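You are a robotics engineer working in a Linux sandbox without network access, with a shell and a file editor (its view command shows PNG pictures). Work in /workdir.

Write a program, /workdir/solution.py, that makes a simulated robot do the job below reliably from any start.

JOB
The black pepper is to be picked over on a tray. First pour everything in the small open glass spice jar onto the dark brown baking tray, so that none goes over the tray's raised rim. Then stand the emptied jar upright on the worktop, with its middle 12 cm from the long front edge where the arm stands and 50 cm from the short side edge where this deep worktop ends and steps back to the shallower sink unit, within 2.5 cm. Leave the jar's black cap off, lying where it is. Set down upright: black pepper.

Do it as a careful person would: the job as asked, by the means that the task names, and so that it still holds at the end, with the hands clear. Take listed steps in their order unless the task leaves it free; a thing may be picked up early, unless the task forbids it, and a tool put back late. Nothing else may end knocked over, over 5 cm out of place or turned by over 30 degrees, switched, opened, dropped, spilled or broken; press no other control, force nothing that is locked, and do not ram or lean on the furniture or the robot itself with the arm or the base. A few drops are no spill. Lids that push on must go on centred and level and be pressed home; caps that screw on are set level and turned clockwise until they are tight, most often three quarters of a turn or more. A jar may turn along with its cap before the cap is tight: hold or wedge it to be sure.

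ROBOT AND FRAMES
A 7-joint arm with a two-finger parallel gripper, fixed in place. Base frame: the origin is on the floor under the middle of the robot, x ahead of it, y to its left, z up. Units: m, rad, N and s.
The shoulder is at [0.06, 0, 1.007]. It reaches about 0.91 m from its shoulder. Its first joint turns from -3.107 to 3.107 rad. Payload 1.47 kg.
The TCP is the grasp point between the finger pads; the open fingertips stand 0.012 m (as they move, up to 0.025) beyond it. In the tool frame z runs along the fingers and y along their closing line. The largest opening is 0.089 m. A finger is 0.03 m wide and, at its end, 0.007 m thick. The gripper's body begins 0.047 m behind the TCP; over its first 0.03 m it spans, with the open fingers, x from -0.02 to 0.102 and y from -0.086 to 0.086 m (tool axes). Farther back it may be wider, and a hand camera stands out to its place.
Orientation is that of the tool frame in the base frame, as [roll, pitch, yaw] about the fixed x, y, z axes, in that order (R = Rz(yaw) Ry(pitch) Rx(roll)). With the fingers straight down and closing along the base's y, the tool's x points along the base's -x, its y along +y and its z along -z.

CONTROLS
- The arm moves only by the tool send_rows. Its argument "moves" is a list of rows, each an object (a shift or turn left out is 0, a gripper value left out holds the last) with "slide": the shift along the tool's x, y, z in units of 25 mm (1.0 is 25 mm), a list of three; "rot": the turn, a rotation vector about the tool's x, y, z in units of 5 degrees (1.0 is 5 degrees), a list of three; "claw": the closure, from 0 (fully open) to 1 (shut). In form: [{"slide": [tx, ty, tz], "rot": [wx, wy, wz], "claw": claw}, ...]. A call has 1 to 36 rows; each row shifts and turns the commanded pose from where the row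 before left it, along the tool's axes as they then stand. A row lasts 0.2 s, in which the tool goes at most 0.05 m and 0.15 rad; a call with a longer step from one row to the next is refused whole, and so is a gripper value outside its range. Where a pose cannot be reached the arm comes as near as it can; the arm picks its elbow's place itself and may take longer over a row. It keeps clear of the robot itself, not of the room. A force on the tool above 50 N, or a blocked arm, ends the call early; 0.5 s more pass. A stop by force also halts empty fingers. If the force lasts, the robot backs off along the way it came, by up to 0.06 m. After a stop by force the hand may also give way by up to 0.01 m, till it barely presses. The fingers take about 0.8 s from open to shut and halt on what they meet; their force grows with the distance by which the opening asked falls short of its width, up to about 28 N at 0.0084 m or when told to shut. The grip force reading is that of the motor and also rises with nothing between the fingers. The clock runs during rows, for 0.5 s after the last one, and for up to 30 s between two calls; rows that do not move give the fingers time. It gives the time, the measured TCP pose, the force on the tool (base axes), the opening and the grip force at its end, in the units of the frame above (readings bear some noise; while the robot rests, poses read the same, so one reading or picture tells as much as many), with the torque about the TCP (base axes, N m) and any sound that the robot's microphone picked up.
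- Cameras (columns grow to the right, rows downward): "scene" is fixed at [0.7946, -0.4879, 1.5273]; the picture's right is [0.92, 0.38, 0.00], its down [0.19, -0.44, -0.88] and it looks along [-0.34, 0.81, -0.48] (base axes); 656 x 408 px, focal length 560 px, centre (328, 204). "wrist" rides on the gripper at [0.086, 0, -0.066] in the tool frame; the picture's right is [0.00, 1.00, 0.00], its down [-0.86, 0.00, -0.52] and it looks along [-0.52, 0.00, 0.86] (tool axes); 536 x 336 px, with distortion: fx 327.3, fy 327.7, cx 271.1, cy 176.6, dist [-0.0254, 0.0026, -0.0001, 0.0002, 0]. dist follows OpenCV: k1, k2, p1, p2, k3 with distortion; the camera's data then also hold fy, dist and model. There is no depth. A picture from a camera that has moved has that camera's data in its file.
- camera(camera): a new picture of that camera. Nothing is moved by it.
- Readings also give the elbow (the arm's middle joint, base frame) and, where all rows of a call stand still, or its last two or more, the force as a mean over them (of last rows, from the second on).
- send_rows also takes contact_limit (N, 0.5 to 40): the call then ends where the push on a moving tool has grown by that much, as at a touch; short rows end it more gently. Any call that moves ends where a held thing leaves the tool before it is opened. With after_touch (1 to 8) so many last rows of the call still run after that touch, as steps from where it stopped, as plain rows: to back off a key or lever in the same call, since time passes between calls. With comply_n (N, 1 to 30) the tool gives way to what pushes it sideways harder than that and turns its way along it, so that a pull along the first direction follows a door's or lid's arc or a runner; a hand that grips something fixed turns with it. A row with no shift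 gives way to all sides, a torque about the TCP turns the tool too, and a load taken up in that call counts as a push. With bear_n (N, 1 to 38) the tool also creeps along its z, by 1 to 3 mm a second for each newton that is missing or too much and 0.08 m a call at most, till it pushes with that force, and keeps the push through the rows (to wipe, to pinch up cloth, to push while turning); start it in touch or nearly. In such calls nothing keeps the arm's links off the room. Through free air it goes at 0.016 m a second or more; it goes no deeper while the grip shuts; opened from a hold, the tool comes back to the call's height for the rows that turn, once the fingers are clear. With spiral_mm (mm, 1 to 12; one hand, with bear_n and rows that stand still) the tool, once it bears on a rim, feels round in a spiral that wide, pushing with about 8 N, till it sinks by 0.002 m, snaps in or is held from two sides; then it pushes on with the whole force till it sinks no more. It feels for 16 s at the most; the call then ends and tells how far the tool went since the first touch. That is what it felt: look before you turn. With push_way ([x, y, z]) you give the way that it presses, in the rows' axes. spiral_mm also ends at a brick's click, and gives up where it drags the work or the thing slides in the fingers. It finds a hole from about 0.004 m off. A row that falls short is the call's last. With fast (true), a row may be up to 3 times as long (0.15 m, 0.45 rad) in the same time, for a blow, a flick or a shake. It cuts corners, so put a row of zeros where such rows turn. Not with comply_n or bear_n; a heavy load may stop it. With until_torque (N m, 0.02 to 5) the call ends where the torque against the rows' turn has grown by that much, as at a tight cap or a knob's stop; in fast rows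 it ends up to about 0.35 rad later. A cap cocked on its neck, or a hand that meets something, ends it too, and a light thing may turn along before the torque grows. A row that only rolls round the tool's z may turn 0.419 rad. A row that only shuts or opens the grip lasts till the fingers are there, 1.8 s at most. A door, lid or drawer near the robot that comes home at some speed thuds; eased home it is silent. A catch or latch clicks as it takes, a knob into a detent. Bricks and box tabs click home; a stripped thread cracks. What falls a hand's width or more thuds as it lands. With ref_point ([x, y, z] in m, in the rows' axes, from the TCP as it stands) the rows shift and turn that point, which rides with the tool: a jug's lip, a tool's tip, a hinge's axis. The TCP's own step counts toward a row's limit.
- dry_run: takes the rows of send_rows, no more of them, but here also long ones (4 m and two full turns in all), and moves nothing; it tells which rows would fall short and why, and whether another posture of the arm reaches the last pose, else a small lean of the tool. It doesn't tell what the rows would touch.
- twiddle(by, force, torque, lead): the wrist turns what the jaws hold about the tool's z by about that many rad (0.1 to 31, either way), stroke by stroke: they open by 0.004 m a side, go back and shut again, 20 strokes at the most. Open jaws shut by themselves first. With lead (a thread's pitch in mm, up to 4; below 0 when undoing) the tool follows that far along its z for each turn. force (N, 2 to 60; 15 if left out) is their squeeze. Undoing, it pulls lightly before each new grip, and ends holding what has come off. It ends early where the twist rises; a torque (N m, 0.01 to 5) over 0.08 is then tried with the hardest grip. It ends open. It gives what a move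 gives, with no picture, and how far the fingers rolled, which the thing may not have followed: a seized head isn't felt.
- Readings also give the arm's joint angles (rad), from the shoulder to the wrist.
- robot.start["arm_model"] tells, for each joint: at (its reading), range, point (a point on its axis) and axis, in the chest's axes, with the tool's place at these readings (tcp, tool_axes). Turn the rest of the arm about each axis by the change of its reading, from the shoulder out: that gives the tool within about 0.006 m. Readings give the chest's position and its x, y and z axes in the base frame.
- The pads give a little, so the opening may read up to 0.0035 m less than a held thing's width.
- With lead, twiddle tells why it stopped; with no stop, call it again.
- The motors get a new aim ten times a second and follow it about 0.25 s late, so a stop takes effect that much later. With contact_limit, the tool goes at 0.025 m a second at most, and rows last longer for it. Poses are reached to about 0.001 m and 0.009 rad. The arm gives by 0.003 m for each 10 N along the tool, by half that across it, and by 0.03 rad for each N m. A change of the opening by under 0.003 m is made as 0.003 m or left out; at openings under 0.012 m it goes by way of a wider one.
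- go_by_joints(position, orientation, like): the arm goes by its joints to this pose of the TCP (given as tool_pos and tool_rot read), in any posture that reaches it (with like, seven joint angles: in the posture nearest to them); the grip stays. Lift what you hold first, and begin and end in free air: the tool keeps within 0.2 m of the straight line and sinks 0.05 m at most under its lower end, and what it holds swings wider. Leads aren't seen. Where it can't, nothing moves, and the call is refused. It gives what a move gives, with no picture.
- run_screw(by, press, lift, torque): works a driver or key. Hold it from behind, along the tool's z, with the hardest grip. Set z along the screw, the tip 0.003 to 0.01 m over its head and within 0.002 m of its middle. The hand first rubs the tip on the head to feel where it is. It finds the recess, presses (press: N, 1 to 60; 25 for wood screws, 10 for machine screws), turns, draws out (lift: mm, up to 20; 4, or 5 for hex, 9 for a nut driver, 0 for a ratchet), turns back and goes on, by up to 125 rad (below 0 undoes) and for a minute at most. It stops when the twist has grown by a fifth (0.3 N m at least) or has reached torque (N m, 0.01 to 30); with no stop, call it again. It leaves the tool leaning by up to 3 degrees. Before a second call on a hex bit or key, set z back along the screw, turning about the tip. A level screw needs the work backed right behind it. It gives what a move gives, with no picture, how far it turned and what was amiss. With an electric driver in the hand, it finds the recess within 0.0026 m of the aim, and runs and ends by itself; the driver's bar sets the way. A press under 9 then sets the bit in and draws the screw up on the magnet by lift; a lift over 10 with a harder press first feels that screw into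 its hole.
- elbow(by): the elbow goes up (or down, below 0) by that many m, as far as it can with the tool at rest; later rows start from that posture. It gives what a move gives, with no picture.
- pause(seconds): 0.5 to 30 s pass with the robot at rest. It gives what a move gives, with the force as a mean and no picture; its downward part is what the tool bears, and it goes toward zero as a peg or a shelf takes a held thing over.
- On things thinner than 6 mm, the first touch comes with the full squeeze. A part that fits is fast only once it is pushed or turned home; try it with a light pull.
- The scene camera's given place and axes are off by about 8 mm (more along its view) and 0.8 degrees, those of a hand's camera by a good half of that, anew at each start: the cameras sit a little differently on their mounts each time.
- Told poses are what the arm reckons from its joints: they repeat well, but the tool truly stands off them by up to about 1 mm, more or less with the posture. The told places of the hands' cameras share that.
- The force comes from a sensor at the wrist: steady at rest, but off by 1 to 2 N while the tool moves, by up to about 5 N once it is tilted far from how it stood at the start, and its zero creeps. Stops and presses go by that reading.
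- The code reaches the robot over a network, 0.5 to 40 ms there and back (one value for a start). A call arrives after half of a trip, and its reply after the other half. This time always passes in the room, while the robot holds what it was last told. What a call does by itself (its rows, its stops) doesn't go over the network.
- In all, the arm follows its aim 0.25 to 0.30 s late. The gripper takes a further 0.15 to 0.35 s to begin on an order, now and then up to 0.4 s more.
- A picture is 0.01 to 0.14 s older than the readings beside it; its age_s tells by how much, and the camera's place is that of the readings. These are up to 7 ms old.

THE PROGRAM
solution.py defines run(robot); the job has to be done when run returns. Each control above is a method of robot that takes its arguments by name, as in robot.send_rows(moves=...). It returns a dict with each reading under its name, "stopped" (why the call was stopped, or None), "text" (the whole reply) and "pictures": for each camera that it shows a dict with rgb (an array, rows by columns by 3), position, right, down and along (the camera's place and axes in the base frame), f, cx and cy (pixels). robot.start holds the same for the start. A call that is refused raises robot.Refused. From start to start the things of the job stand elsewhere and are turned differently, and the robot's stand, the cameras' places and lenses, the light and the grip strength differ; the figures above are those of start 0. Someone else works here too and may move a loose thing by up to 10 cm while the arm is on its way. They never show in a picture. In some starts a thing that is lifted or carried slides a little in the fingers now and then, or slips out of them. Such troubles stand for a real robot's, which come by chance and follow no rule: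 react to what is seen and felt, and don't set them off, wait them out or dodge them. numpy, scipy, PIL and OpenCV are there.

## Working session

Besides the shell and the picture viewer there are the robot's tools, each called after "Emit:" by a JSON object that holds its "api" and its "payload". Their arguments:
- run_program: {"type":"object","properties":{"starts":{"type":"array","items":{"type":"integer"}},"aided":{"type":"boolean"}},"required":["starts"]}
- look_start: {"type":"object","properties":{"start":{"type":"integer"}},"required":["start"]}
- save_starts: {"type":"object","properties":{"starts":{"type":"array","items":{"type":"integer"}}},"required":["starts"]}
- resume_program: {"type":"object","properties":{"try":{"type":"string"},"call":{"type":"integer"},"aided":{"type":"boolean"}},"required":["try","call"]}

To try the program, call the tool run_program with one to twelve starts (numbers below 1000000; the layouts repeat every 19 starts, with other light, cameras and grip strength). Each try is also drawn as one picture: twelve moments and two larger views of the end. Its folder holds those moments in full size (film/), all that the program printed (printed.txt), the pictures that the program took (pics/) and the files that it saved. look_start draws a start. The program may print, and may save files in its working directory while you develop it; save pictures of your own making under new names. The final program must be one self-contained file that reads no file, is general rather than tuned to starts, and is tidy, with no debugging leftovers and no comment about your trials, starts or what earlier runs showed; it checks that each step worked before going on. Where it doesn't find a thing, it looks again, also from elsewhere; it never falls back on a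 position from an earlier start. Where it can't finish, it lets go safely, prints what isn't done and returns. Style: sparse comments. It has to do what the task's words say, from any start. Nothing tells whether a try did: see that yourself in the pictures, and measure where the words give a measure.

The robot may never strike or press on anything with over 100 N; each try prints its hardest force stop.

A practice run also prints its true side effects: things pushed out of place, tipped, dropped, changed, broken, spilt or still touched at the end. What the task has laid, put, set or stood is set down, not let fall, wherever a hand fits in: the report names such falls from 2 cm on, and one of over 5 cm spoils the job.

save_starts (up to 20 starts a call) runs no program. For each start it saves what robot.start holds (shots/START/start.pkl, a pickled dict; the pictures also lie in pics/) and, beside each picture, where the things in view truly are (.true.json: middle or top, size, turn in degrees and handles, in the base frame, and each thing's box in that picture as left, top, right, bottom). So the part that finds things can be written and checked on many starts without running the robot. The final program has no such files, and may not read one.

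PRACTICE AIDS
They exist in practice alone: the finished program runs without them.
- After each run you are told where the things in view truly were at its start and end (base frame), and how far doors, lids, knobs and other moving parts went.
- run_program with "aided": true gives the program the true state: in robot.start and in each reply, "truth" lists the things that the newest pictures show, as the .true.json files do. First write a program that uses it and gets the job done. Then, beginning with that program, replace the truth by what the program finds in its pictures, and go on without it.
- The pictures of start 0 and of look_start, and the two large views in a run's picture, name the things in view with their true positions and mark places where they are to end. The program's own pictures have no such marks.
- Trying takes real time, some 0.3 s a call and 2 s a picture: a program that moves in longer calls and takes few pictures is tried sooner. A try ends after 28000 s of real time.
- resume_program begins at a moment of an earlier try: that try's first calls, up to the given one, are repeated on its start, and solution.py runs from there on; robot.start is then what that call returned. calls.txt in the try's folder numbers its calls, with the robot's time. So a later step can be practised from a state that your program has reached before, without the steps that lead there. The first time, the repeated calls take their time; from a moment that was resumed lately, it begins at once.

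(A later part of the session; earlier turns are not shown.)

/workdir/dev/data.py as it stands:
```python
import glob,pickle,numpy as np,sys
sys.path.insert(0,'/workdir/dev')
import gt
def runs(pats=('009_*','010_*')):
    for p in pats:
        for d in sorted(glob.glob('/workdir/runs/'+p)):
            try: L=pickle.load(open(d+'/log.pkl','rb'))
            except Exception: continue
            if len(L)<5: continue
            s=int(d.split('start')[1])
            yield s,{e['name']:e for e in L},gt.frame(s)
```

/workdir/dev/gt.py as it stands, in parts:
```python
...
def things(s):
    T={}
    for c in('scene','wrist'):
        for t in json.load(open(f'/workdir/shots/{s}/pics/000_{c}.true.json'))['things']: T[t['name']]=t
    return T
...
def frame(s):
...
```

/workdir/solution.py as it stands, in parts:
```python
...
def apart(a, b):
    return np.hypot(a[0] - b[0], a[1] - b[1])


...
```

```bash
cd /workdir && sed -n 420,1000p solution.py
```

```text
    side = np.cross(axis, near)
    graze = np.arccos(np.minimum(JAR_RADIUS / distance, 1))
    aslant, full = np.minimum(distance / 0.12, 1), np.ones_like(distance)
    arc, heights = np.linspace(-1, 1, 12), np.linspace(0.008, 0.064, 12)[:, None]
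    parts = [(NECK_RADIUS, full * np.arange(32) * np.pi / 16, JAR_HEIGHT, full),
             (JAR_RADIUS, np.pi + (np.pi - graze) * arc, FILL_HEIGHT, full),
             (JAR_RADIUS, graze * arc, 0.003, aslant),
             (JAR_RADIUS, graze + 0 * arc, heights, aslant),
             (JAR_RADIUS, -graze + 0 * arc, heights, aslant)]
    points, tangents, weights = [], [], []
    for radius, angle, height, weight in parts:
        c, s = np.cos(angle)[..., None], np.sin(angle)[..., None]
        points.append(feet[:, None] + radius * (c * near + s * side) + height * axis)
        tangents.append(c * side - s * near if np.isscalar(height) else axis + 0 * c)
        weights.append(weight + 0 * angle)
    return np.hstack(points), np.hstack(tangents), np.hstack(weights)


def outline_match(view, edges, points, tangents, weights):
    """How well the picture's edges run along an outline, and how much of the outline is in view."""
    px = view.pixels(points)
    tx, ty = np.moveaxis(view.pixels(points + 0.001 * tangents) - px, -1, 0)
    ex, ey = np.moveaxis(read(edges, px), -1, 0)
    agreement = (ex * (tx * tx - ty * ty) + ey * 2 * tx * ty) / (tx * tx + ty * ty + 1e-9)
    weights = weights / weights.sum(-1, keepdims=True)
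    return (agreement * weights).sum(-1), (view.sees(px) * weights).sum(-1)


def fit_jar(views, middle, reach):
    """The likeliest foot of the standing jar within reach of middle, and its score."""
    for step in (0.003, 0.0007):
        span = np.arange(-reach, reach, step)
        feet = plane_grid(middle, X, Y, span, span).reshape(-1, 3)
        fills = [view.pixels(feet + 0.06 * UP) for view in views]
        dark = [read((blur(view.light, 2) < np.percentile(view.light, 92) - 0.3) * view.free, px) > 0.5
                for view, px in zip(views, fills)]
        total, seen = np.zeros(len(feet)), np.zeros(len(feet))
        for view, px in zip(views, fills):
            edges = edge_directions(view, max(1.0, 0.42 * step * view.f[0] / (view.at[2] - TOP)))
            candidates = np.flatnonzero(np.any(dark, axis=0) & view.sees(px))
            for i in range(0, len(candidates), 3000):
                part = candidates[i:i + 3000]
                score, share = outline_match(view, edges, *jar_outline(view.at, feet[part], UP))
                total[part] += score
                seen[part] += share
        scores = total / np.maximum(seen, 0.8 * min(len(views), 3))
        middle, reach = feet[scores.argmax()], 0.005
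    return middle, scores.max()


# The job

class Job:
    def __init__(self, robot):
        self.robot, self.arm = robot, Arm(robot)
        self.mount = np.zeros(6)
        self.jar = None
        self.tipped_out = self.poured = self.placed = False

    def snap(self):
        reply = self.robot.camera(camera="wrist")
        return View(reply["pictures"]["wrist"], self.arm, self.mount)

    def look(self, target, back=0.0, height=0.48):
        """A view of a spot on the worktop, from above it or from a little nearer the arm."""
        arm = self.arm
        azimuth = min((arm.azimuth(target) + 2) % (2 * np.pi) - 2, MAST_AZIMUTH)
        radius = np.clip((target - arm.shoulder) @ heading(azimuth) - back, 0.32, 0.6)
        eye = arm.shoulder + radius * heading(azimuth) + height * UP
        along, right = unit(target - eye), heading(azimuth - np.pi / 2)
        right = unit(right - (right @ along) * along)
        R = np.column_stack([right, np.cross(along, right), along]) @ CAMERA_AXES
        try:
            arm.go(eye - R @ CAMERA_AT, R, [azimuth, -0.3, 0, 1.3, 0, 1.3, 0])
        except Blocked:
            pass
        return self.snap()

    def look_twice(self, target):
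        first, arm = self.look(target), self.arm
        try:
            arm.move(arm.p + 0.05 * arm.R[:, 1] + 0.035 * heading(arm.azimuth(arm.p)))
        except Blocked:
            pass
        return [first, self.snap()]

    def station(self, along, inward):
        return self.front + along * self.along + inward * self.inward

    def set_front(self, angle, offset):
        self.inward, self.along = heading(angle), heading(angle - np.pi / 2)
        self.front = self.arm.shoulder + (offset - self.arm.shoulder @ self.inward) * self.inward

    def survey(self):
        arm = self.arm
        for azimuth in arm.azimuth(arm.p) + np.array([0, -0.7, 0.7, -1.4, 1.4]):
            pairs = [self.look_twice(arm.shoulder + 0.38 * heading(azimuth))]
            front = stone_border(stone_points(pairs[0]), azimuth + np.radians(np.arange(-80, 81)), 0.1, 0.6)
            if front:
                break
        else:
            raise Stuck("the worktop's front edge wasn't found")
        self.set_front(*front)
        pairs += [self.look_twice(self.station(along, 0.1)) for along in (0.33, 0.0, -0.4)]
        views = sum(pairs, []) + [self.look(self.station(0.07, 0.42), back=0.22)]
        self.mount = mount_error(views, self.station(0, 0.2))
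        for view in views:
            view.correct(self.mount)
        self.find_goal(pairs, front)
        self.find_tray(views[-1])
        self.jar, score = fit_jar(views, self.station(0, 0.2), 0.6)
        dbg("survey", self.mount.round(4), "goal", self.goal.round(4), "tray", self.tray.centre.round(3), round(self.tray.fit, 2), round(self.tray.seen, 2), "jar", self.jar.round(3), round(score, 2))
        if score < JAR_FOUND:
            self.search_jar([])

    def find_goal(self, pairs, front):
        points = np.vstack([stone_points(pair) for pair in pairs])
        angles = front[0] + np.radians(np.arange(-8, 8.1, 0.2))
        front = stone_border(points, angles, front[1] - 0.08, front[1] + 0.08)
        if not front:
            raise Stuck("the worktop's front edge wasn't found")
        self.set_front(*front)
        for farther in (-0.6, -0.25, -0.8, None):
            depth = (points[:, :2] - self.front[:2]) @ self.inward[:2]
            side = stone_border(points[(depth > 0.02) & (depth < 0.22)], [front[0] - np.pi / 2], -1.2, 0.2)
            if side:
                break
            if farther is None:
                raise Stuck("the worktop's side edge wasn't found")
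            pairs.append(self.look_twice(self.station(farther, 0.12)))
            points = np.vstack([points, stone_points(pairs[-1])])
        corner, views = self.station(side[1] - self.front @ self.along, 0), sum(pairs, [])
        from_side = FROM_SIDE + edge_offset(views, corner, self.inward, self.along, 0.02, 0.22)
        from_front = FROM_FRONT + edge_offset(views, corner, self.along, self.inward, 0.25, 0.75)
        self.goal = corner + from_side * self.along + from_front * self.inward
        self.side = 1 if self.arm.azimuth(self.goal) > 0 else -1

    def find_tray(self, view):
        elsewhere = [self.station(along, inward) for along, inward in ((-0.25, 0.4), (0.35, 0.4), (0, 0.2), (0, 0.55))]
        for _ in range(7):
            tray = Tray(view, self.station(0, 0.35), 0.55, np.radians(np.arange(0, 180, 4)))
            if tray.fit > 0.85 and tray.seen > 0.8:
                self.tray = tray.refit(view)
                return
            if tray.fit > 0.85 and tray.seen > 0.15 and apart(tray.centre, view.at + 0.5 * view.axes[2]) > 0.05:
                view = self.look(tray.centre, back=0.22)
            elif elsewhere:
                view = self.look(elsewhere.pop(0), back=0.22)
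        raise Stuck("the tray wasn't found")

    def floor(self, p):
        return at_height(p, TOP + TRAY_FLOOR * (self.tray.margin(p) > 0))

    def search_jar(self, likely):
        spots = likely + [self.station(along, inward) for along, inward in
                          ((0, 0.12), (0.33, 0.12), (0.1, 0.42), (-0.3, 0.12))]
        for spot in spots:
            views = [self.look(at_height(spot, TOP), back=back, height=0.4) for back in (0.04, 0.16)]
            foot, score = fit_jar(views, at_height(spot, TOP), 0.3)
            dbg("search", foot.round(3), round(score, 2))
            if score > JAR_FOUND:
                self.jar = self.floor(foot)
                return
        raise Stuck("the jar wasn't found standing")

    def sight_jar(self, reach):
        """Update the jar's place from a new picture; tell how far it changed, or None if it isn't seen."""
        foot, score = fit_jar([self.snap()], self.floor(self.jar), reach)
        dbg("sight", foot.round(4), round(score, 2))
        if score < (0.3 if self.tray.margin(foot) > 0 and apart(foot, self.jar) < 0.03 else JAR_FOUND):
            return None
        change, self.jar = apart(foot, self.jar), self.floor(foot)
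        return change

    def hand_azimuth(self, p):
        """The fingers point across the line from the shoulder, the more so the nearer p is."""
        radius = apart(p, self.arm.shoulder)
        slant = np.interp(radius, [0.3, 0.4, 0.5, 0.6, 0.8], [80, 65, 52, 45, 35])
        return self.arm.azimuth(p) + self.side * np.radians(slant)

    def grip_pose(self, foot, back=0.0, rise=0.0):
        R = hand_axes(self.hand_azimuth(foot), GRIP_DIP)
        return foot + (GRIP_HEIGHT + rise) * UP - back * R[:, 2], R

    def back_off(self):
        self.arm.move(self.arm.p - 0.10 * self.arm.R[:, 2] + 0.02 * UP, step=0.015)

    def rise(self):
        self.arm.move(at_height(self.arm.p, max(self.arm.p[2], TOP + 0.23)))

    def pick_up(self):
        arm, side = self.arm, self.side
        for _ in range(6):
            self.rise()
            p, R = self.grip_pose(self.jar, 0.16, 0.11)
            arm.go(p, R, [arm.azimuth(p) - 0.4 * side, 0, 0, 2.2, 1.4 * side, 1.2, -2.2 * side])
            change = self.sight_jar(0.15)
            if change is None:
                self.search_jar([self.jar])
            elif change < 0.03 and self.close_in():
                return
        raise Stuck("the jar couldn't be gripped")

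    def close_in(self):
        arm = self.arm
        arm.move(*self.grip_pose(self.jar, 0.10, 0.02))
        change = self.sight_jar(0.13)
        if change is None or change > 0.015:
            return False
        arm.move(*self.grip_pose(self.jar, 0.05), step=0.015)
        change = self.sight_jar(0.02)
        if change is not None and change < 0.01:
            arm.move(*self.grip_pose(self.jar), step=0.01, contact_limit=8)
            arm.shut()
            if arm.holding:
                return True
            arm.open()
        self.back_off()
        return False

    def pour_path(self):
        """The spot the pepper will fall on, and the poses that roll the jar over above it."""
        radial = heading(self.arm.azimuth(self.tray.centre))
        aim = self.tray.centre - max(0, apart(self.tray.centre, self.arm.shoulder) - 0.76) * radial
        azimuth = self.hand_azimuth(aim)

        def attitude(roll):
            R = hand_axes(azimuth, np.interp(roll, [0, 70, 150, 180], [GRIP_DIP, 0.1, 0.1, -0.09]))
            return turn(R[:, 2], self.side * np.radians(roll)) @ R

        mouth = at_height(attitude(135) @ attitude(0).T @ UP, 0)
        tcp = aim - (JAR_HEIGHT - GRIP_HEIGHT) * mouth - 0.025 * unit(mouth)

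        def pose(roll):
            R = attitude(roll)
            return at_height(tcp, TOP + max(GRIP_HEIGHT + LIFT, TRAY_RIM + 0.008 - (HAND_CORNERS @ R[2]).min())), R

        over = [pose(roll) for roll in np.r_[0:95:5, 96:181:2]]
        return aim, over, [pose(roll) for roll in range(175, -1, -5)]

    def tray_moved(self, view):
        tray = self.tray.refit(view)
        dbg("tray", tray.centre.round(3), round(tray.fit, 2), round(tray.seen, 2))
        moved = apart(tray.centre, self.tray.centre) > 0.02
        if moved:
            self.tray = tray
        return moved or tray.fit < 0.8

    def pour(self):
        arm = self.arm
        arm.move(at_height(arm.p, TOP + GRIP_HEIGHT + LIFT), step=0.01)
        for _ in range(5):
            aim, over, back = self.pour_path()
            p, R = over[0]
            lookout = at_height(aim - 0.21 * unit(at_height(R[:, 2], 0)), p[2])
            arm.move(lookout, R, step=0.015)
            before = self.snap()
            if self.tray_moved(before):
                continue
            arm.move(p, R, step=0.015)
            if not self.tray_moved(self.snap()):
                break
        else:
            raise Stuck("the tray's place is uncertain")
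        arm.follow(over[1:])
        arm.wait(1.5)
        self.tipped_out = True
        arm.follow(back)
        arm.move(lookout, R, step=0.015)
        after = self.snap()
        dbg("grain", graininess(before, aim), graininess(after, aim))
        self.poured = graininess(after, aim) > 1.5 * graininess(before, aim)

    def set_down(self, spot, lift):
        arm = self.arm
        p, R = self.grip_pose(spot, rise=lift)
        arm.move(at_height(arm.p, p[2]), step=0.01)
        arm.move(p, R, step=0.015)
        self.jar = spot
        self.release()

    def release(self):
        """Lower the jar until it stands, which two touches at one height confirm, and let go."""
        arm = self.arm
        for _ in range(4):
            height = arm.p[2]
            if not arm.touch_down(TOP + 0.03) or height - arm.p[2] < 0.003:
                break
        dbg("down", arm.p.round(4), arm.width)
        arm.open()
        self.back_off()

    def step(self):
        self.pick_up()
        lift = LIFT if apart(self.jar, self.goal) > 0.04 else 0.02
        if not self.tipped_out:
            self.pour()
            if not self.poured:
                self.pour()
            lift = LIFT
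        self.set_down(self.goal, lift)
        self.placed = self.sight_jar(0.06) is not None and apart(self.jar, self.goal) < 0.01

    def recover(self):
        arm = self.arm
        if arm.width < 0.08:
            self.jar = self.floor(arm.p)
            arm.open()
            arm.wait(1.0)
        self.back_off()

    def run(self):
        self.survey()
        for _ in range(6):
            try:
                self.step()
            except Slipped as e:
                dbg("slipped", e, self.arm.p.round(3), self.arm.width)
                self.recover()
            if self.placed:
                return
        raise Stuck("the jar didn't come to stand at its spot")


def run(robot):
    job = Job(robot)
    try:
        job.run()
    except (Stuck, Blocked) as trouble:
        print(f"Not done: {trouble}")
        if job.arm.holding:
            job.release()
    job.rise()


def dbg(*a):
    print(*a, file=open("dbg.txt", "a"))
```

```bash
cd /workdir && cat dev/t8.py dev/rl.py; ls runs dev
```

```text
import sys,time;sys.path.insert(0,'/workdir/dev')
from top import *
import data,lg,pickle
np.set_printoptions(suppress=True,precision=2,linewidth=200)
M=pickle.load(open('/workdir/dev/mount.pkl','rb'))
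def disc(w,p,R,radius,near=None):
    f=R[:,2]*[1,1,0];f/=np.linalg.norm(f);l=R[:,1]
    angle=np.linspace(-2.0,2.0,48)[:,None];spokes=np.cos(angle)*f+np.sin(angle)*l
    light=blur(w.light,1.2);c=p+0.02*UP;rng=[(0.036,0.002),(0.012,0.0007),(0.005,0.0007)]
    for k in range(2):
        a,b,d=np.meshgrid(*[np.arange(-r,r+1e-6,s) for r,s in rng],indexing='ij')
        C=(c+a[...,None]*UP+b[...,None]*f+d[...,None]*l).reshape(-1,3)
        px=[w.pixels(C[:,None]+(radius+e)*spokes) for e in(0.0008,-0.0008,-0.004)]
        seen=w.sees(px[0])&w.sees(px[1]);o,i,core=[w.read(light,q) for q in px]
        ref=w.read(blur(w.light,5),w.pixels(C+0.004*f))[:,None]
        sc=(0.2*np.tanh((o-i-np.abs(i-ref)*W1-np.abs(core-ref)*W2)/0.3)*seen).sum(1)/np.maximum(seen.sum(1),30)/0.2
        c=C[sc.argmax()];rng=[(0.003,0.0005),(0.001,0.00025),(0.001,0.00025)]
    return c,sc.max()
W1,W2=map(float,sys.argv[2:4]);E=[];items=[]
for s,L,(c,u,v) in data.runs():
    e=M.get(s,np.zeros(6));out=str(s)
    for n in('closed','lift','mid','over','mid2'):
        if n not in L or L[n]['width']<0.039: continue
        j=L[n]['truth']['black pepper jar'];J=np.array(j['centre']);R=L[n]['R'];p=L[n]['p'];f=R[:,2]*[1,1,0];f/=np.linalg.norm(f)
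        w=View(L[n]['pic'],L[n]['width']).correct(e);w.free[:]=1
        C,q=disc(w,p,R,float(sys.argv[1]));d=np.array([C[2]-J[2]+0.05,(C-J)@f])*1e3
        if n=='closed': d0=d;out+=' %4.0f %+3.0f q%.2f'%(*d,q)
        else: out+=' | %s %2.0f %+3.0f %+3.0f q%.2f'%(n,(p[2]-J[2]+0.05)*1e3,*(d-d0),q);E.append(abs(d-d0)[0])
    print(out)
print(np.percentile(E,[50,80,90,100]))
import sys,re,glob,json,types;sys.path[:0]=['/workdir/dev','/workdir']
from solution import *
def load(d):
    txt=open(glob.glob(d+'/**/dbg.txt',recursive=True)[0]).read()
    m=np.array(re.search(r'survey \[([^\]]*)\]',txt).group(1).split(),float)
    out={}
    for f in sorted(glob.glob(d+'/pics/*_wrist.json'))[1:]:
        pic=json.load(open(f));pic['rgb']=cv2.imread(f[:-4]+'png')[...,::-1]
        R=np.array([pic['right'],pic['down'],pic['along']]).T@CAMERA_AXES
        p=np.array(pic['position'])-R@CAMERA_AT
        out[int(f.split('/')[-1][:3])]=(pic,p,R)
    return m,out
def view(e,m,holding): return View(e[0],types.SimpleNamespace(p=e[1],R=e[2],width=0.042 if holding else 0.089,holding=holding),m)
dev:
a.png
b.png
base.py
c.png
data.py
e1.py
e2.py
e3.py
e4.py
e5.py
gt.py
k1.py
k2.py
lg.py
mont.py
mount.pkl
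rl.py
t1.py
t10.py
t11.py
t12.py
t2.py
t3.py
t4.py
t5.py
t6.py
t7.py
t8.py
t9.py
tab.py
table.py
top.py
vis.py

runs:
002_start1
003_start2
004_start5
005_start0
006_start16
006_start3
007_start20
007_start21
007_start23
007_start24
007_start25
007_start26
007_start27
007_start28
008_start16
008_start25
008_start29
008_start30
008_start31
008_start32
008_start33
008_start34
008_start35
008_start36
008_start37
008_start38
009_start39
009_start40
009_start41
009_start42
009_start43
009_start44
009_start45
009_start46
009_start47
009_start48
010_start49
010_start50
010_start51
010_start52
010_start53
010_start54
010_start55
010_start56
010_start57
011_start58
011_start59
012_start60
012_start61
012_start62
012_start63
012_start64
012_start65
012_start66
012_start67
012_start68
012_start69
012_start70
012_start71
```

View /workdir/start0/pics/000_scene.png

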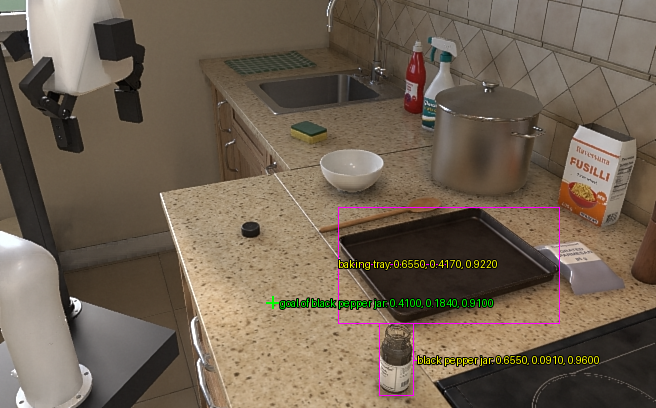

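```bash
cd /workdir && ls runs/012_start62 runs/012_start62/* | head -80; cat runs/012_start62/calls.txt | cut -c1-200; find runs/012_start62 -name dbg.txt | xargs cat
```

```text
runs/012_start62/calls.txt
runs/012_start62/dbg.txt
runs/012_start62/film.png
runs/012_start62/printed.txt
runs/012_start62/solution.py

runs/012_start62:
calls.txt
dbg.txt
film
film.png
pics
printed.txt
solution.py

runs/012_start62/film:
00_0s.png
01_12s.png
02_28s.png
03_41s.png
04_52s.png
05_63s.png
06_68s.png
07_82s.png
08_100s.png
09_116s.png
10_131s.png
11_144s.png

runs/012_start62/pics:
000_scene.json
000_scene.png
000_wrist.json
000_wrist.png
002_wrist.json
002_wrist.png
004_wrist.json
004_wrist.png
007_wrist.json
007_wrist.png
009_wrist.json
009_wrist.png
019_wrist.json
019_wrist.png
021_wrist.json
021_wrist.png
024_wrist.json
024_wrist.png
026_wrist.json
026_wrist.png
028_wrist.json
028_wrist.png
032_wrist.json
032_wrist.png
034_wrist.json
034_wrist.png
037_wrist.json
037_wrist.png
049_wrist.json
049_wrist.png
052_wrist.json
052_wrist.png
054_wrist.json
054_wrist.png
061_wrist.json
061_wrist.png
064_wrist.json
064_wrist.png
066_wrist.json
066_wrist.png
069_wrist.json
069_wrist.png
072_wrist.json
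072_wrist.png
074_wrist.json
074_wrist.png
089_wrist.json
089_wrist.png
091_wrist.json
091_wrist.png
1 3.5 s go_by_joints
2 3.5 s camera
3 4.7 s send_rows
4 4.7 s camera
5 7.2 s go_by_joints
6 7.2 s camera
7 8.4 s send_rows
8 8.4 s camera
9 10.4 s go_by_joints
10 11.4 s go_by_joints
11 12.3 s go_by_joints
12 13.2 s go_by_joints
13 14.2 s send_rows
14 14.2 s camera
15 16.2 s send_rows
16 16.2 s camera
17 18.8 s go_by_joints
18 18.8 s camera
19 20.0 s send_rows
20 20.0 s camera
21 22.6 s go_by_joints
22 22.6 s camera
23 27.6 s send_rows
24 30.4 s go_by_joints
25 30.4 s camera
26 32.1 s send_rows
27 32.1 s camera
28 33.8 s send_rows
29 33.8 s camera
30 36.4 s send_rows
31 38.5 s send_rows
32 40.6 s send_rows
33 42.7 s send_rows
34 44.3 s send_rows
35 45.8 s pause
36 48.1 s send_rows
37 49.1 s send_rows
38 50.1 s go_by_joints
39 50.1 s camera
40 51.8 s send_rows
41 51.8 s camera
42 53.4 s send_rows
43 53.5 s camera
44 56.1 s send_rows
45 57.6 s send_rows
46 60.4 s send_rows
47 63.0 s send_rows
48 63.0 s camera
49 68.1 s send_rows
50 68.1 s camera
51 72.5 s send_rows
52 72.6 s camera
53 77.0 s send_rows
54 77.0 s camera
55 82.0 s send_rows
56 82.0 s camera
57 86.1 s send_rows
58 86.1 s camera
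59 94.0 s send_rows
60 99.5 s send_rows
61 101.5 s pause
62 109.4 s send_rows
63 113.6 s send_rows
64 115.0 s send_rows
65 116.5 s pause
66 118.7 s send_rows
67 119.6 s send_rows
68 120.6 s go_by_joints
69 120.6 s camera
70 122.3 s send_rows
71 122.3 s camera
72 123.8 s send_rows
73 123.8 s camera
74 126.5 s send_rows
75 128.6 s send_rows
76 130.6 s send_rows
77 134.0 s send_rows
78 138.1 s send_rows
79 139.1 s send_rows
80 140.6 s send_rows
81 142.8 s send_rows
82 142.8 s camera
83 144.2 s send_rows
survey [-0.0016 -0.0043  0.0081  0.0056 -0.0004  0.0062] goal [ 0.2921 -0.3033  0.91  ] tray [ 0.482 -0.551  0.91 ] 0.98 0.98 jar [ 0.277 -0.47   0.91 ] 0.63
sight [ 0.2757 -0.4701  0.91  ] 0.67
sight [ 0.276  -0.4698  0.91  ] 0.62
sight [ 0.2762 -0.4694  0.91  ] 0.62
slipped stopped in row 9: the held thing left the tool; the commanded pose is now the measured one [ 0.38  -0.408  1.023] 0.0329
sight [ 0.3722 -0.4206  0.91  ] 0.57
sight [ 0.3718 -0.4201  0.91  ] 0.58
sight [ 0.3727 -0.4206  0.91  ] 0.58
tray [ 0.489 -0.543  0.91 ] 0.94 0.73
tray [ 0.481 -0.528  0.91 ] 0.88 0.02
tray [ 0.49  -0.543  0.91 ] 0.95 0.72
tray [ 0.493 -0.54   0.91 ] 0.76 0.09
tray [ 0.49  -0.543  0.91 ] 0.95 0.73
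tray [ 0.48  -0.528  0.91 ] 0.9 0.06
slipped None [ 0.49  -0.318  1.02 ] 0.0319
sight [ 0.489  -0.3271  0.91  ] 0.59
sight [ 0.4888 -0.3252  0.91  ] 0.51
sight [ 0.489  -0.3273  0.91  ] 0.49
down [ 0.2923 -0.3038  0.9554] 0.0413
sight [ 0.2943 -0.3004  0.91  ] 0.67
```

View /workdir/runs/012_start62/film.png

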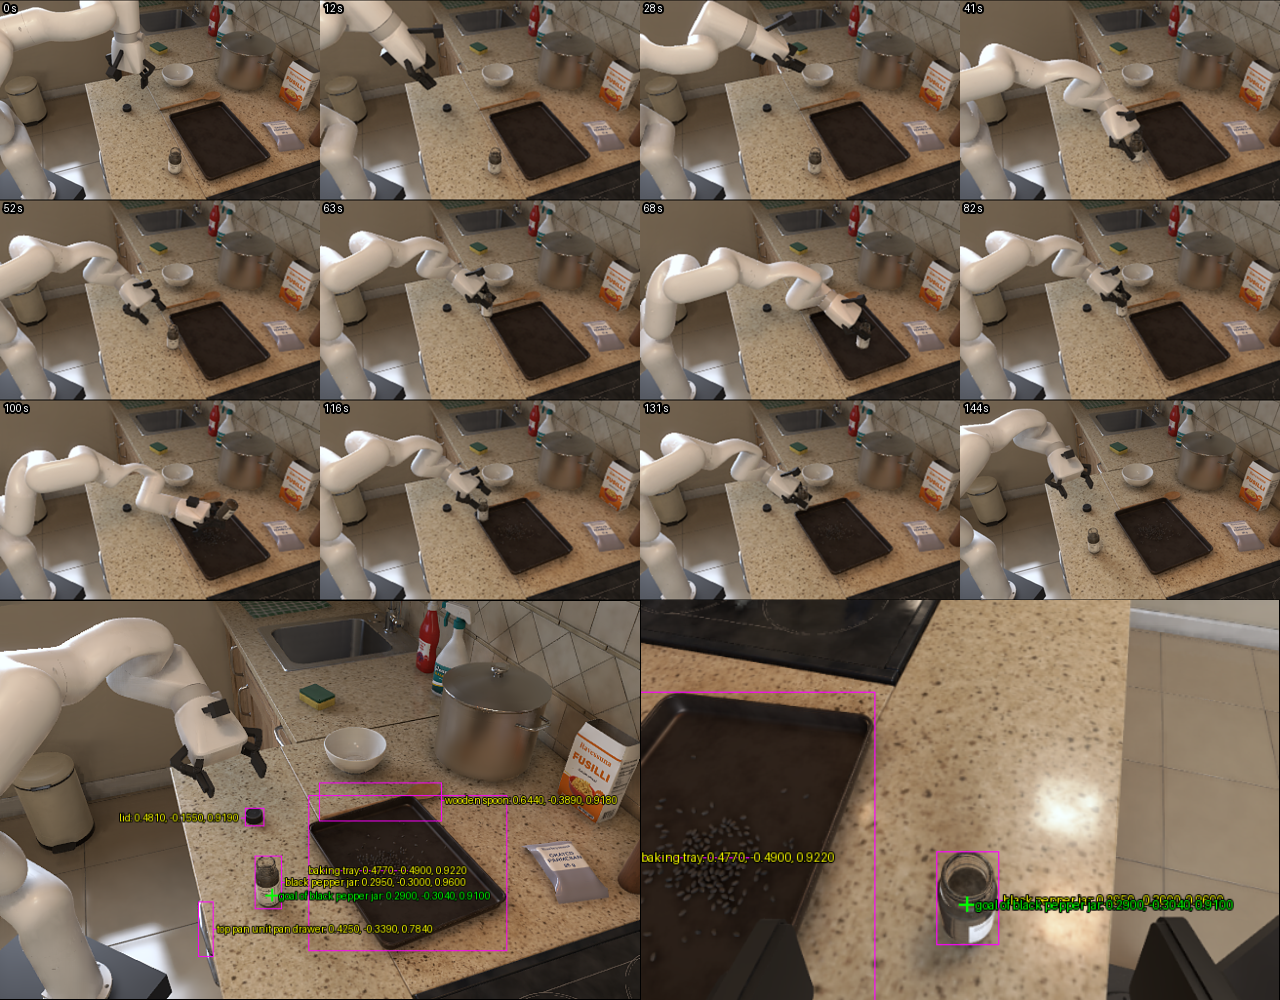

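```bash
cd /workdir && cat dev/mont.py; ls runs/012_start60/pics | grep png; cat runs/012_start60/dbg.txt; python3 dev/mont.py dev/a.png 3 1.0 $(ls runs/012_start60/pics/*_wrist.png | tail -6)
```

```text
import cv2,numpy as np,sys
def mont(files,out,cols=3,scale=1.0):
    ims=[cv2.imread(f) for f in files]
    ims=[cv2.resize(i,None,fx=scale,fy=scale,interpolation=cv2.INTER_AREA if scale<1 else cv2.INTER_CUBIC) for i in ims]
    h=max(i.shape[0] for i in ims);w=max(i.shape[1] for i in ims)
    rows=(len(ims)+cols-1)//cols
    M=np.zeros((rows*h,cols*w,3),np.uint8)
    for k,(i,f) in enumerate(zip(ims,files)):
        i=i.copy();cv2.putText(i,f[-34:],(3,12),0,0.4,(0,255,255),1)
        M[k//cols*h:k//cols*h+i.shape[0],k%cols*w:k%cols*w+i.shape[1]]=i
    cv2.imwrite(out,M)
if __name__=='__main__':
    mont(sys.argv[4:],sys.argv[1],int(sys.argv[2]),float(sys.argv[3]))
000_scene.png
000_wrist.png
002_wrist.png
004_wrist.png
007_wrist.png
009_wrist.png
011_wrist.png
013_wrist.png
016_wrist.png
018_wrist.png
020_wrist.png
024_wrist.png
026_wrist.png
029_wrist.png
035_wrist.png
038_wrist.png
040_wrist.png
043_wrist.png
045_wrist.png
054_wrist.png
063_wrist.png
survey [ 0.0053  0.0033 -0.0018 -0.0079  0.0075 -0.0006] goal [ 0.3704 -0.1082  0.91  ] tray [ 0.656 -0.112  0.91 ] 0.98 0.98 jar [ 0.413 -0.23   0.91 ] 0.6
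sight [ 0.4132 -0.2304  0.91  ] 0.61
sight [ 0.4128 -0.2299  0.91  ] 0.61
sight [ 0.4144 -0.2297  0.91  ] 0.71
tray [ 0.659 -0.096  0.91 ] 0.96 0.63
tray [ 0.634 -0.107  0.91 ] 1.0 0.04
tray [ 0.653 -0.117  0.91 ] 0.96 0.65
tray [ 0.657 -0.098  0.91 ] 0.96 0.64
tray [ 0.635 -0.113  0.91 ] 0.98 0.04
grain 0.025583142 0.18697076
down [ 0.37   -0.1083  0.9587] 0.0418
sight [ 0.3696 -0.1104  0.91  ] 0.62
```

View /workdir/dev/a.png

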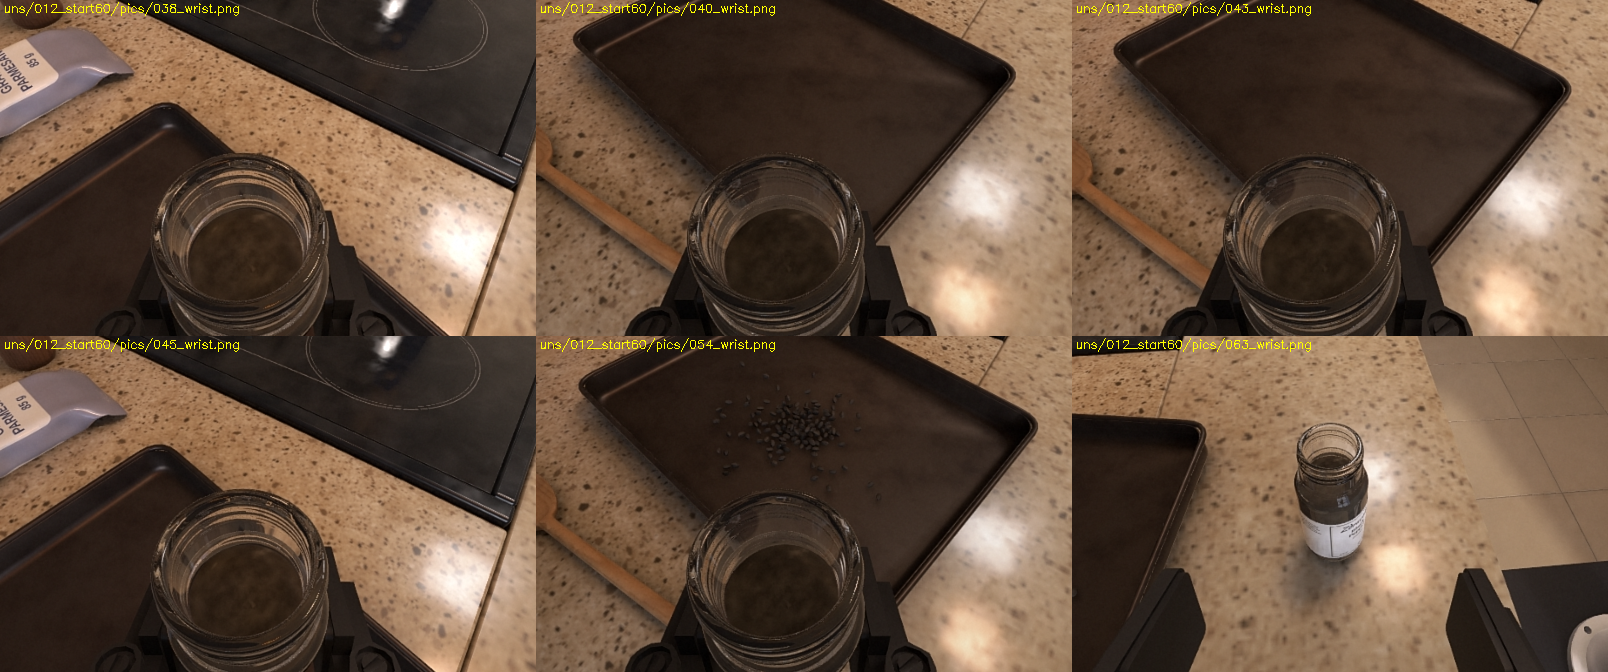

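```bash
cd /workdir && for s in 62 66 71; do echo == $s; cat runs/012_start$s/printed.txt; cat runs/012_start$s/dbg.txt | grep -v "^tray"; done; cat dev/gt.py; cat dev/t12.py
```

```text
== 62
survey [-0.0016 -0.0043  0.0081  0.0056 -0.0004  0.0062] goal [ 0.2921 -0.3033  0.91  ] tray [ 0.482 -0.551  0.91 ] 0.98 0.98 jar [ 0.277 -0.47   0.91 ] 0.63
sight [ 0.2757 -0.4701  0.91  ] 0.67
sight [ 0.276  -0.4698  0.91  ] 0.62
sight [ 0.2762 -0.4694  0.91  ] 0.62
slipped stopped in row 9: the held thing left the tool; the commanded pose is now the measured one [ 0.38  -0.408  1.023] 0.0329
sight [ 0.3722 -0.4206  0.91  ] 0.57
sight [ 0.3718 -0.4201  0.91  ] 0.58
sight [ 0.3727 -0.4206  0.91  ] 0.58
slipped None [ 0.49  -0.318  1.02 ] 0.0319
sight [ 0.489  -0.3271  0.91  ] 0.59
sight [ 0.4888 -0.3252  0.91  ] 0.51
sight [ 0.489  -0.3273  0.91  ] 0.49
down [ 0.2923 -0.3038  0.9554] 0.0413
sight [ 0.2943 -0.3004  0.91  ] 0.67
== 66
survey [-0.002   0.0002 -0.0063  0.0016 -0.0028 -0.0022] goal [0.2338 0.3595 0.91  ] tray [0.475 0.489 0.91 ] 1.0 0.87 jar [0.247 0.318 0.91 ] 0.62
sight [0.2493 0.3181 0.91  ] 0.64
sight [0.2498 0.3191 0.91  ] 0.66
sight [0.25   0.3191 0.91  ] 0.7
slipped None [0.25  0.319 1.021] 0.0324
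sight [0.2501 0.3173 0.91  ] 0.62
sight [0.2513 0.3183 0.91  ] 0.65
sight [0.2515 0.3183 0.91  ] 0.7
grain 0.025921568 0.2014033
down [0.2345 0.3595 0.9682] 0.0411
sight [0.2367 0.3587 0.91  ] 0.64
== 71
survey [ 0.0035 -0.0019  0.0023  0.0019  0.0106 -0.0042] goal [0.2342 0.3609 0.91  ] tray [0.547 0.505 0.91 ] 0.99 0.92 jar [0.199 0.39  0.91 ] 0.62
sight [0.1984 0.3911 0.91  ] 0.66
sight [0.1987 0.3923 0.91  ] 0.63
sight [0.1973 0.3902 0.91  ] 0.7
slipped stopped in row 7: the held thing left the tool; the commanded pose is now the measured one [0.29  0.364 1.023] 0.034
sight [0.2746 0.3815 0.91  ] 0.64
sight [0.2735 0.3804 0.91  ] 0.63
sight [0.2744 0.3799 0.91  ] 0.65
grain 0.029076423 0.17730829
down [0.2337 0.3617 0.9544] 0.0413
sight [0.238  0.3571 0.91  ] 0.63
import json,pickle,numpy as np
def things(s):
    T={}
    for c in('scene','wrist'):
        for t in json.load(open(f'/workdir/shots/{s}/pics/000_{c}.true.json'))['things']: T[t['name']]=t
    return T
def start(s): return pickle.load(open(f'/workdir/shots/{s}/start.pkl','rb'))
def frame(s):
    s%=19
    T=things(s)
    if 'front ledge' in T:
        L=T['front ledge'];a=np.radians(L['yaw']);u=np.array([np.cos(a),np.sin(a)]);v=np.array([-u[1],u[0]])
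        return np.array(L['top'][:2])-1.19*u-0.14*v,u,v
    if 'lid' in T:
        a=np.radians(T['lid']['yaw']);u=np.array([np.cos(a),np.sin(a)]);v=np.array([-u[1],u[0]])
        return np.array(T['lid']['centre'][:2])-0.26*u-0.15*v,u,v
    return {2:(np.array([0.329,0.188])-0.44*np.array([.7071,-.7071])-0.015*np.array([.7071,.7071]),np.array([.7071,-.7071]),np.array([.7071,.7071])),
            5:(np.array([0.258,-0.187])-0.44*np.array([-.7071,-.7071])-0.015*np.array([.7071,-.7071]),np.array([-.7071,-.7071]),np.array([.7071,-.7071]))}[s]
if __name__=='__main__':
  for s in range(19):
    c,u,v=frame(s);T=things(s);d=start(s)
    f=lambda p:np.round([(np.array(p[:2])-c)@u,(np.array(p[:2])-c)@v],3)
    S=np.array([.06,0]);g=c+.5*u+.12*v
    D=lambda p:round(float(np.linalg.norm(np.array(p[:2])-S)),3)
    print(s,round(np.degrees(np.arctan2(v[1],v[0]))),'goal',g.round(3),'rob',f(S),'jar',f(T['black pepper jar']['centre']),'tray',f(T['baking tray']['centre']),'lid',f(T['lid']['centre']) if 'lid' in T else None,'tool',f(d['tool_pos']),'dist',D(T['black pepper jar']['centre']),D(T['baking tray']['centre']),D(g))
from rl import *
import gt,copy
for d in sorted(glob.glob('/workdir/runs/012*')):
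    s=int(d.split('start')[1]);m,P=load(d);tr=gt.things(s%19)['baking tray']
    w=view(list(P.values())[8],m,False)
    T=Tray([w],np.array(tr['centre'])+0.1,0.55,np.radians(np.arange(0,180,4))).refit([w]);out='%d %.0f q%.2f s%.2f'%(s,1e3*apart(T.centre,tr['centre']),T.fit,T.seen)
    k=0
    for n,e in P.items():
        if abs(e[1][2]-1.021)<0.002 and apart(e[1],tr['centre'])<0.3 and k<2:
            w=view(e,m,True);U=T.refit([w]);errs=[];k+=1
            for a in np.arange(0,6.28,1.05):
                T2=copy.copy(T);T2.centre=T.centre+0.1*heading(a);errs.append(round(1e3*apart(T2.refit([w]).centre,tr['centre'])))
            out+=' | %.0f q%.2f s%.2f %s'%(1e3*apart(U.centre,tr['centre']),U.fit,U.seen,errs)
    print(out)
```

```bash
cd /workdir && cat > dev/l1.py <<'E'
from rl import *
import gt
for s in range(19):
    c,u,v=gt.frame(s);T=gt.things(s)
    f=lambda p:np.round([(np.array(p[:2])-c)@u,(np.array(p[:2])-c)@v],2)
    a=np.degrees(np.arctan2(u[1],u[0]));t=T['baking tray']
    sp=T.get('wooden spoon')
    print(s,'rob',f([.06,0]),'jar',f(T['black pepper jar']['centre']),'tray',f(t['centre']),round((t['yaw']-a+90)%180-90),t['size'][:2],'spoon',(f(sp['centre']),round((sp['yaw']-a)%180),sp['size'][0]) if sp else None, 'r',round(apart(t['centre'],[.06,0]),2))
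print(list(gt.things(0)))
E
cd dev && python3 l1.py
```

```text
0 rob [ 0.38 -0.26] jar [0.74 0.23] tray [0.51 0.46] 0 [0.25, 0.33] spoon None r 0.73
1 rob [ 0.45 -0.25] jar [0.87 0.24] tray [0.58 0.48] -88 [0.25, 0.33] spoon None r 0.74
2 rob [ 0.38 -0.31] jar [0.43 0.07] tray [0.6  0.44] 3 [0.25, 0.33] spoon None r 0.78
3 rob [ 0.39 -0.19] jar [0.62 0.16] tray [0.51 0.4 ] -10 [0.25, 0.33] spoon None r 0.61
4 rob [ 0.55 -0.26] jar [0.61 0.14] tray [0.51 0.46] 0 [0.25, 0.33] spoon None r 0.72
5 rob [ 0.45 -0.26] jar [0.63 0.23] tray [0.54 0.43] -88 [0.25, 0.33] spoon None r 0.69
6 rob [ 0.48 -0.26] jar [0.58 0.14] tray [0.56 0.43] -12 [0.25, 0.33] spoon None r 0.69
7 rob [ 0.48 -0.36] jar [0.89 0.12] tray [0.48 0.4 ] 0 [0.25, 0.33] spoon None r 0.76
8 rob [ 0.33 -0.26] jar [0.61 0.03] tray [0.52 0.41] -1 [0.25, 0.33] spoon None r 0.69
9 rob [ 0.63 -0.26] jar [0.54 0.1 ] tray [0.58 0.38] -84 [0.25, 0.33] spoon None r 0.64
10 rob [ 0.48 -0.26] jar [0.47 0.25] tray [0.51 0.46] 0 [0.25, 0.33] spoon None r 0.72
11 rob [ 0.45 -0.26] jar [0.49 0.22] tray [0.51 0.46] 0 [0.25, 0.33] spoon None r 0.72
12 rob [ 0.43 -0.36] jar [0.47 0.05] tray [0.56 0.41] 8 [0.25, 0.33] spoon None r 0.78
13 rob [ 0.39 -0.19] jar [0.83 0.02] tray [0.57 0.43] 21 [0.25, 0.33] spoon None r 0.64
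14 rob [ 0.63 -0.26] jar [0.46 0.12] tray [0.62 0.44] -4 [0.25, 0.33] spoon None r 0.7
15 rob [ 0.43 -0.31] jar [0.53 0.07] tray [0.58 0.4 ] 89 [0.25, 0.33] spoon None r 0.72
16 rob [ 0.43 -0.36] jar [0.75 0.18] tray [0.51 0.46] 0 [0.25, 0.33] spoon None r 0.82
17 rob [ 0.38 -0.31] jar [0.48 0.09] tray [0.63 0.44] 1 [0.25, 0.33] spoon None r 0.79
18 rob [ 0.38 -0.31] jar [0.7  0.07] tray [0.55 0.44] 89 [0.25, 0.33] spoon None r 0.77
['black pepper jar', 'baking tray', 'front ledge']
```

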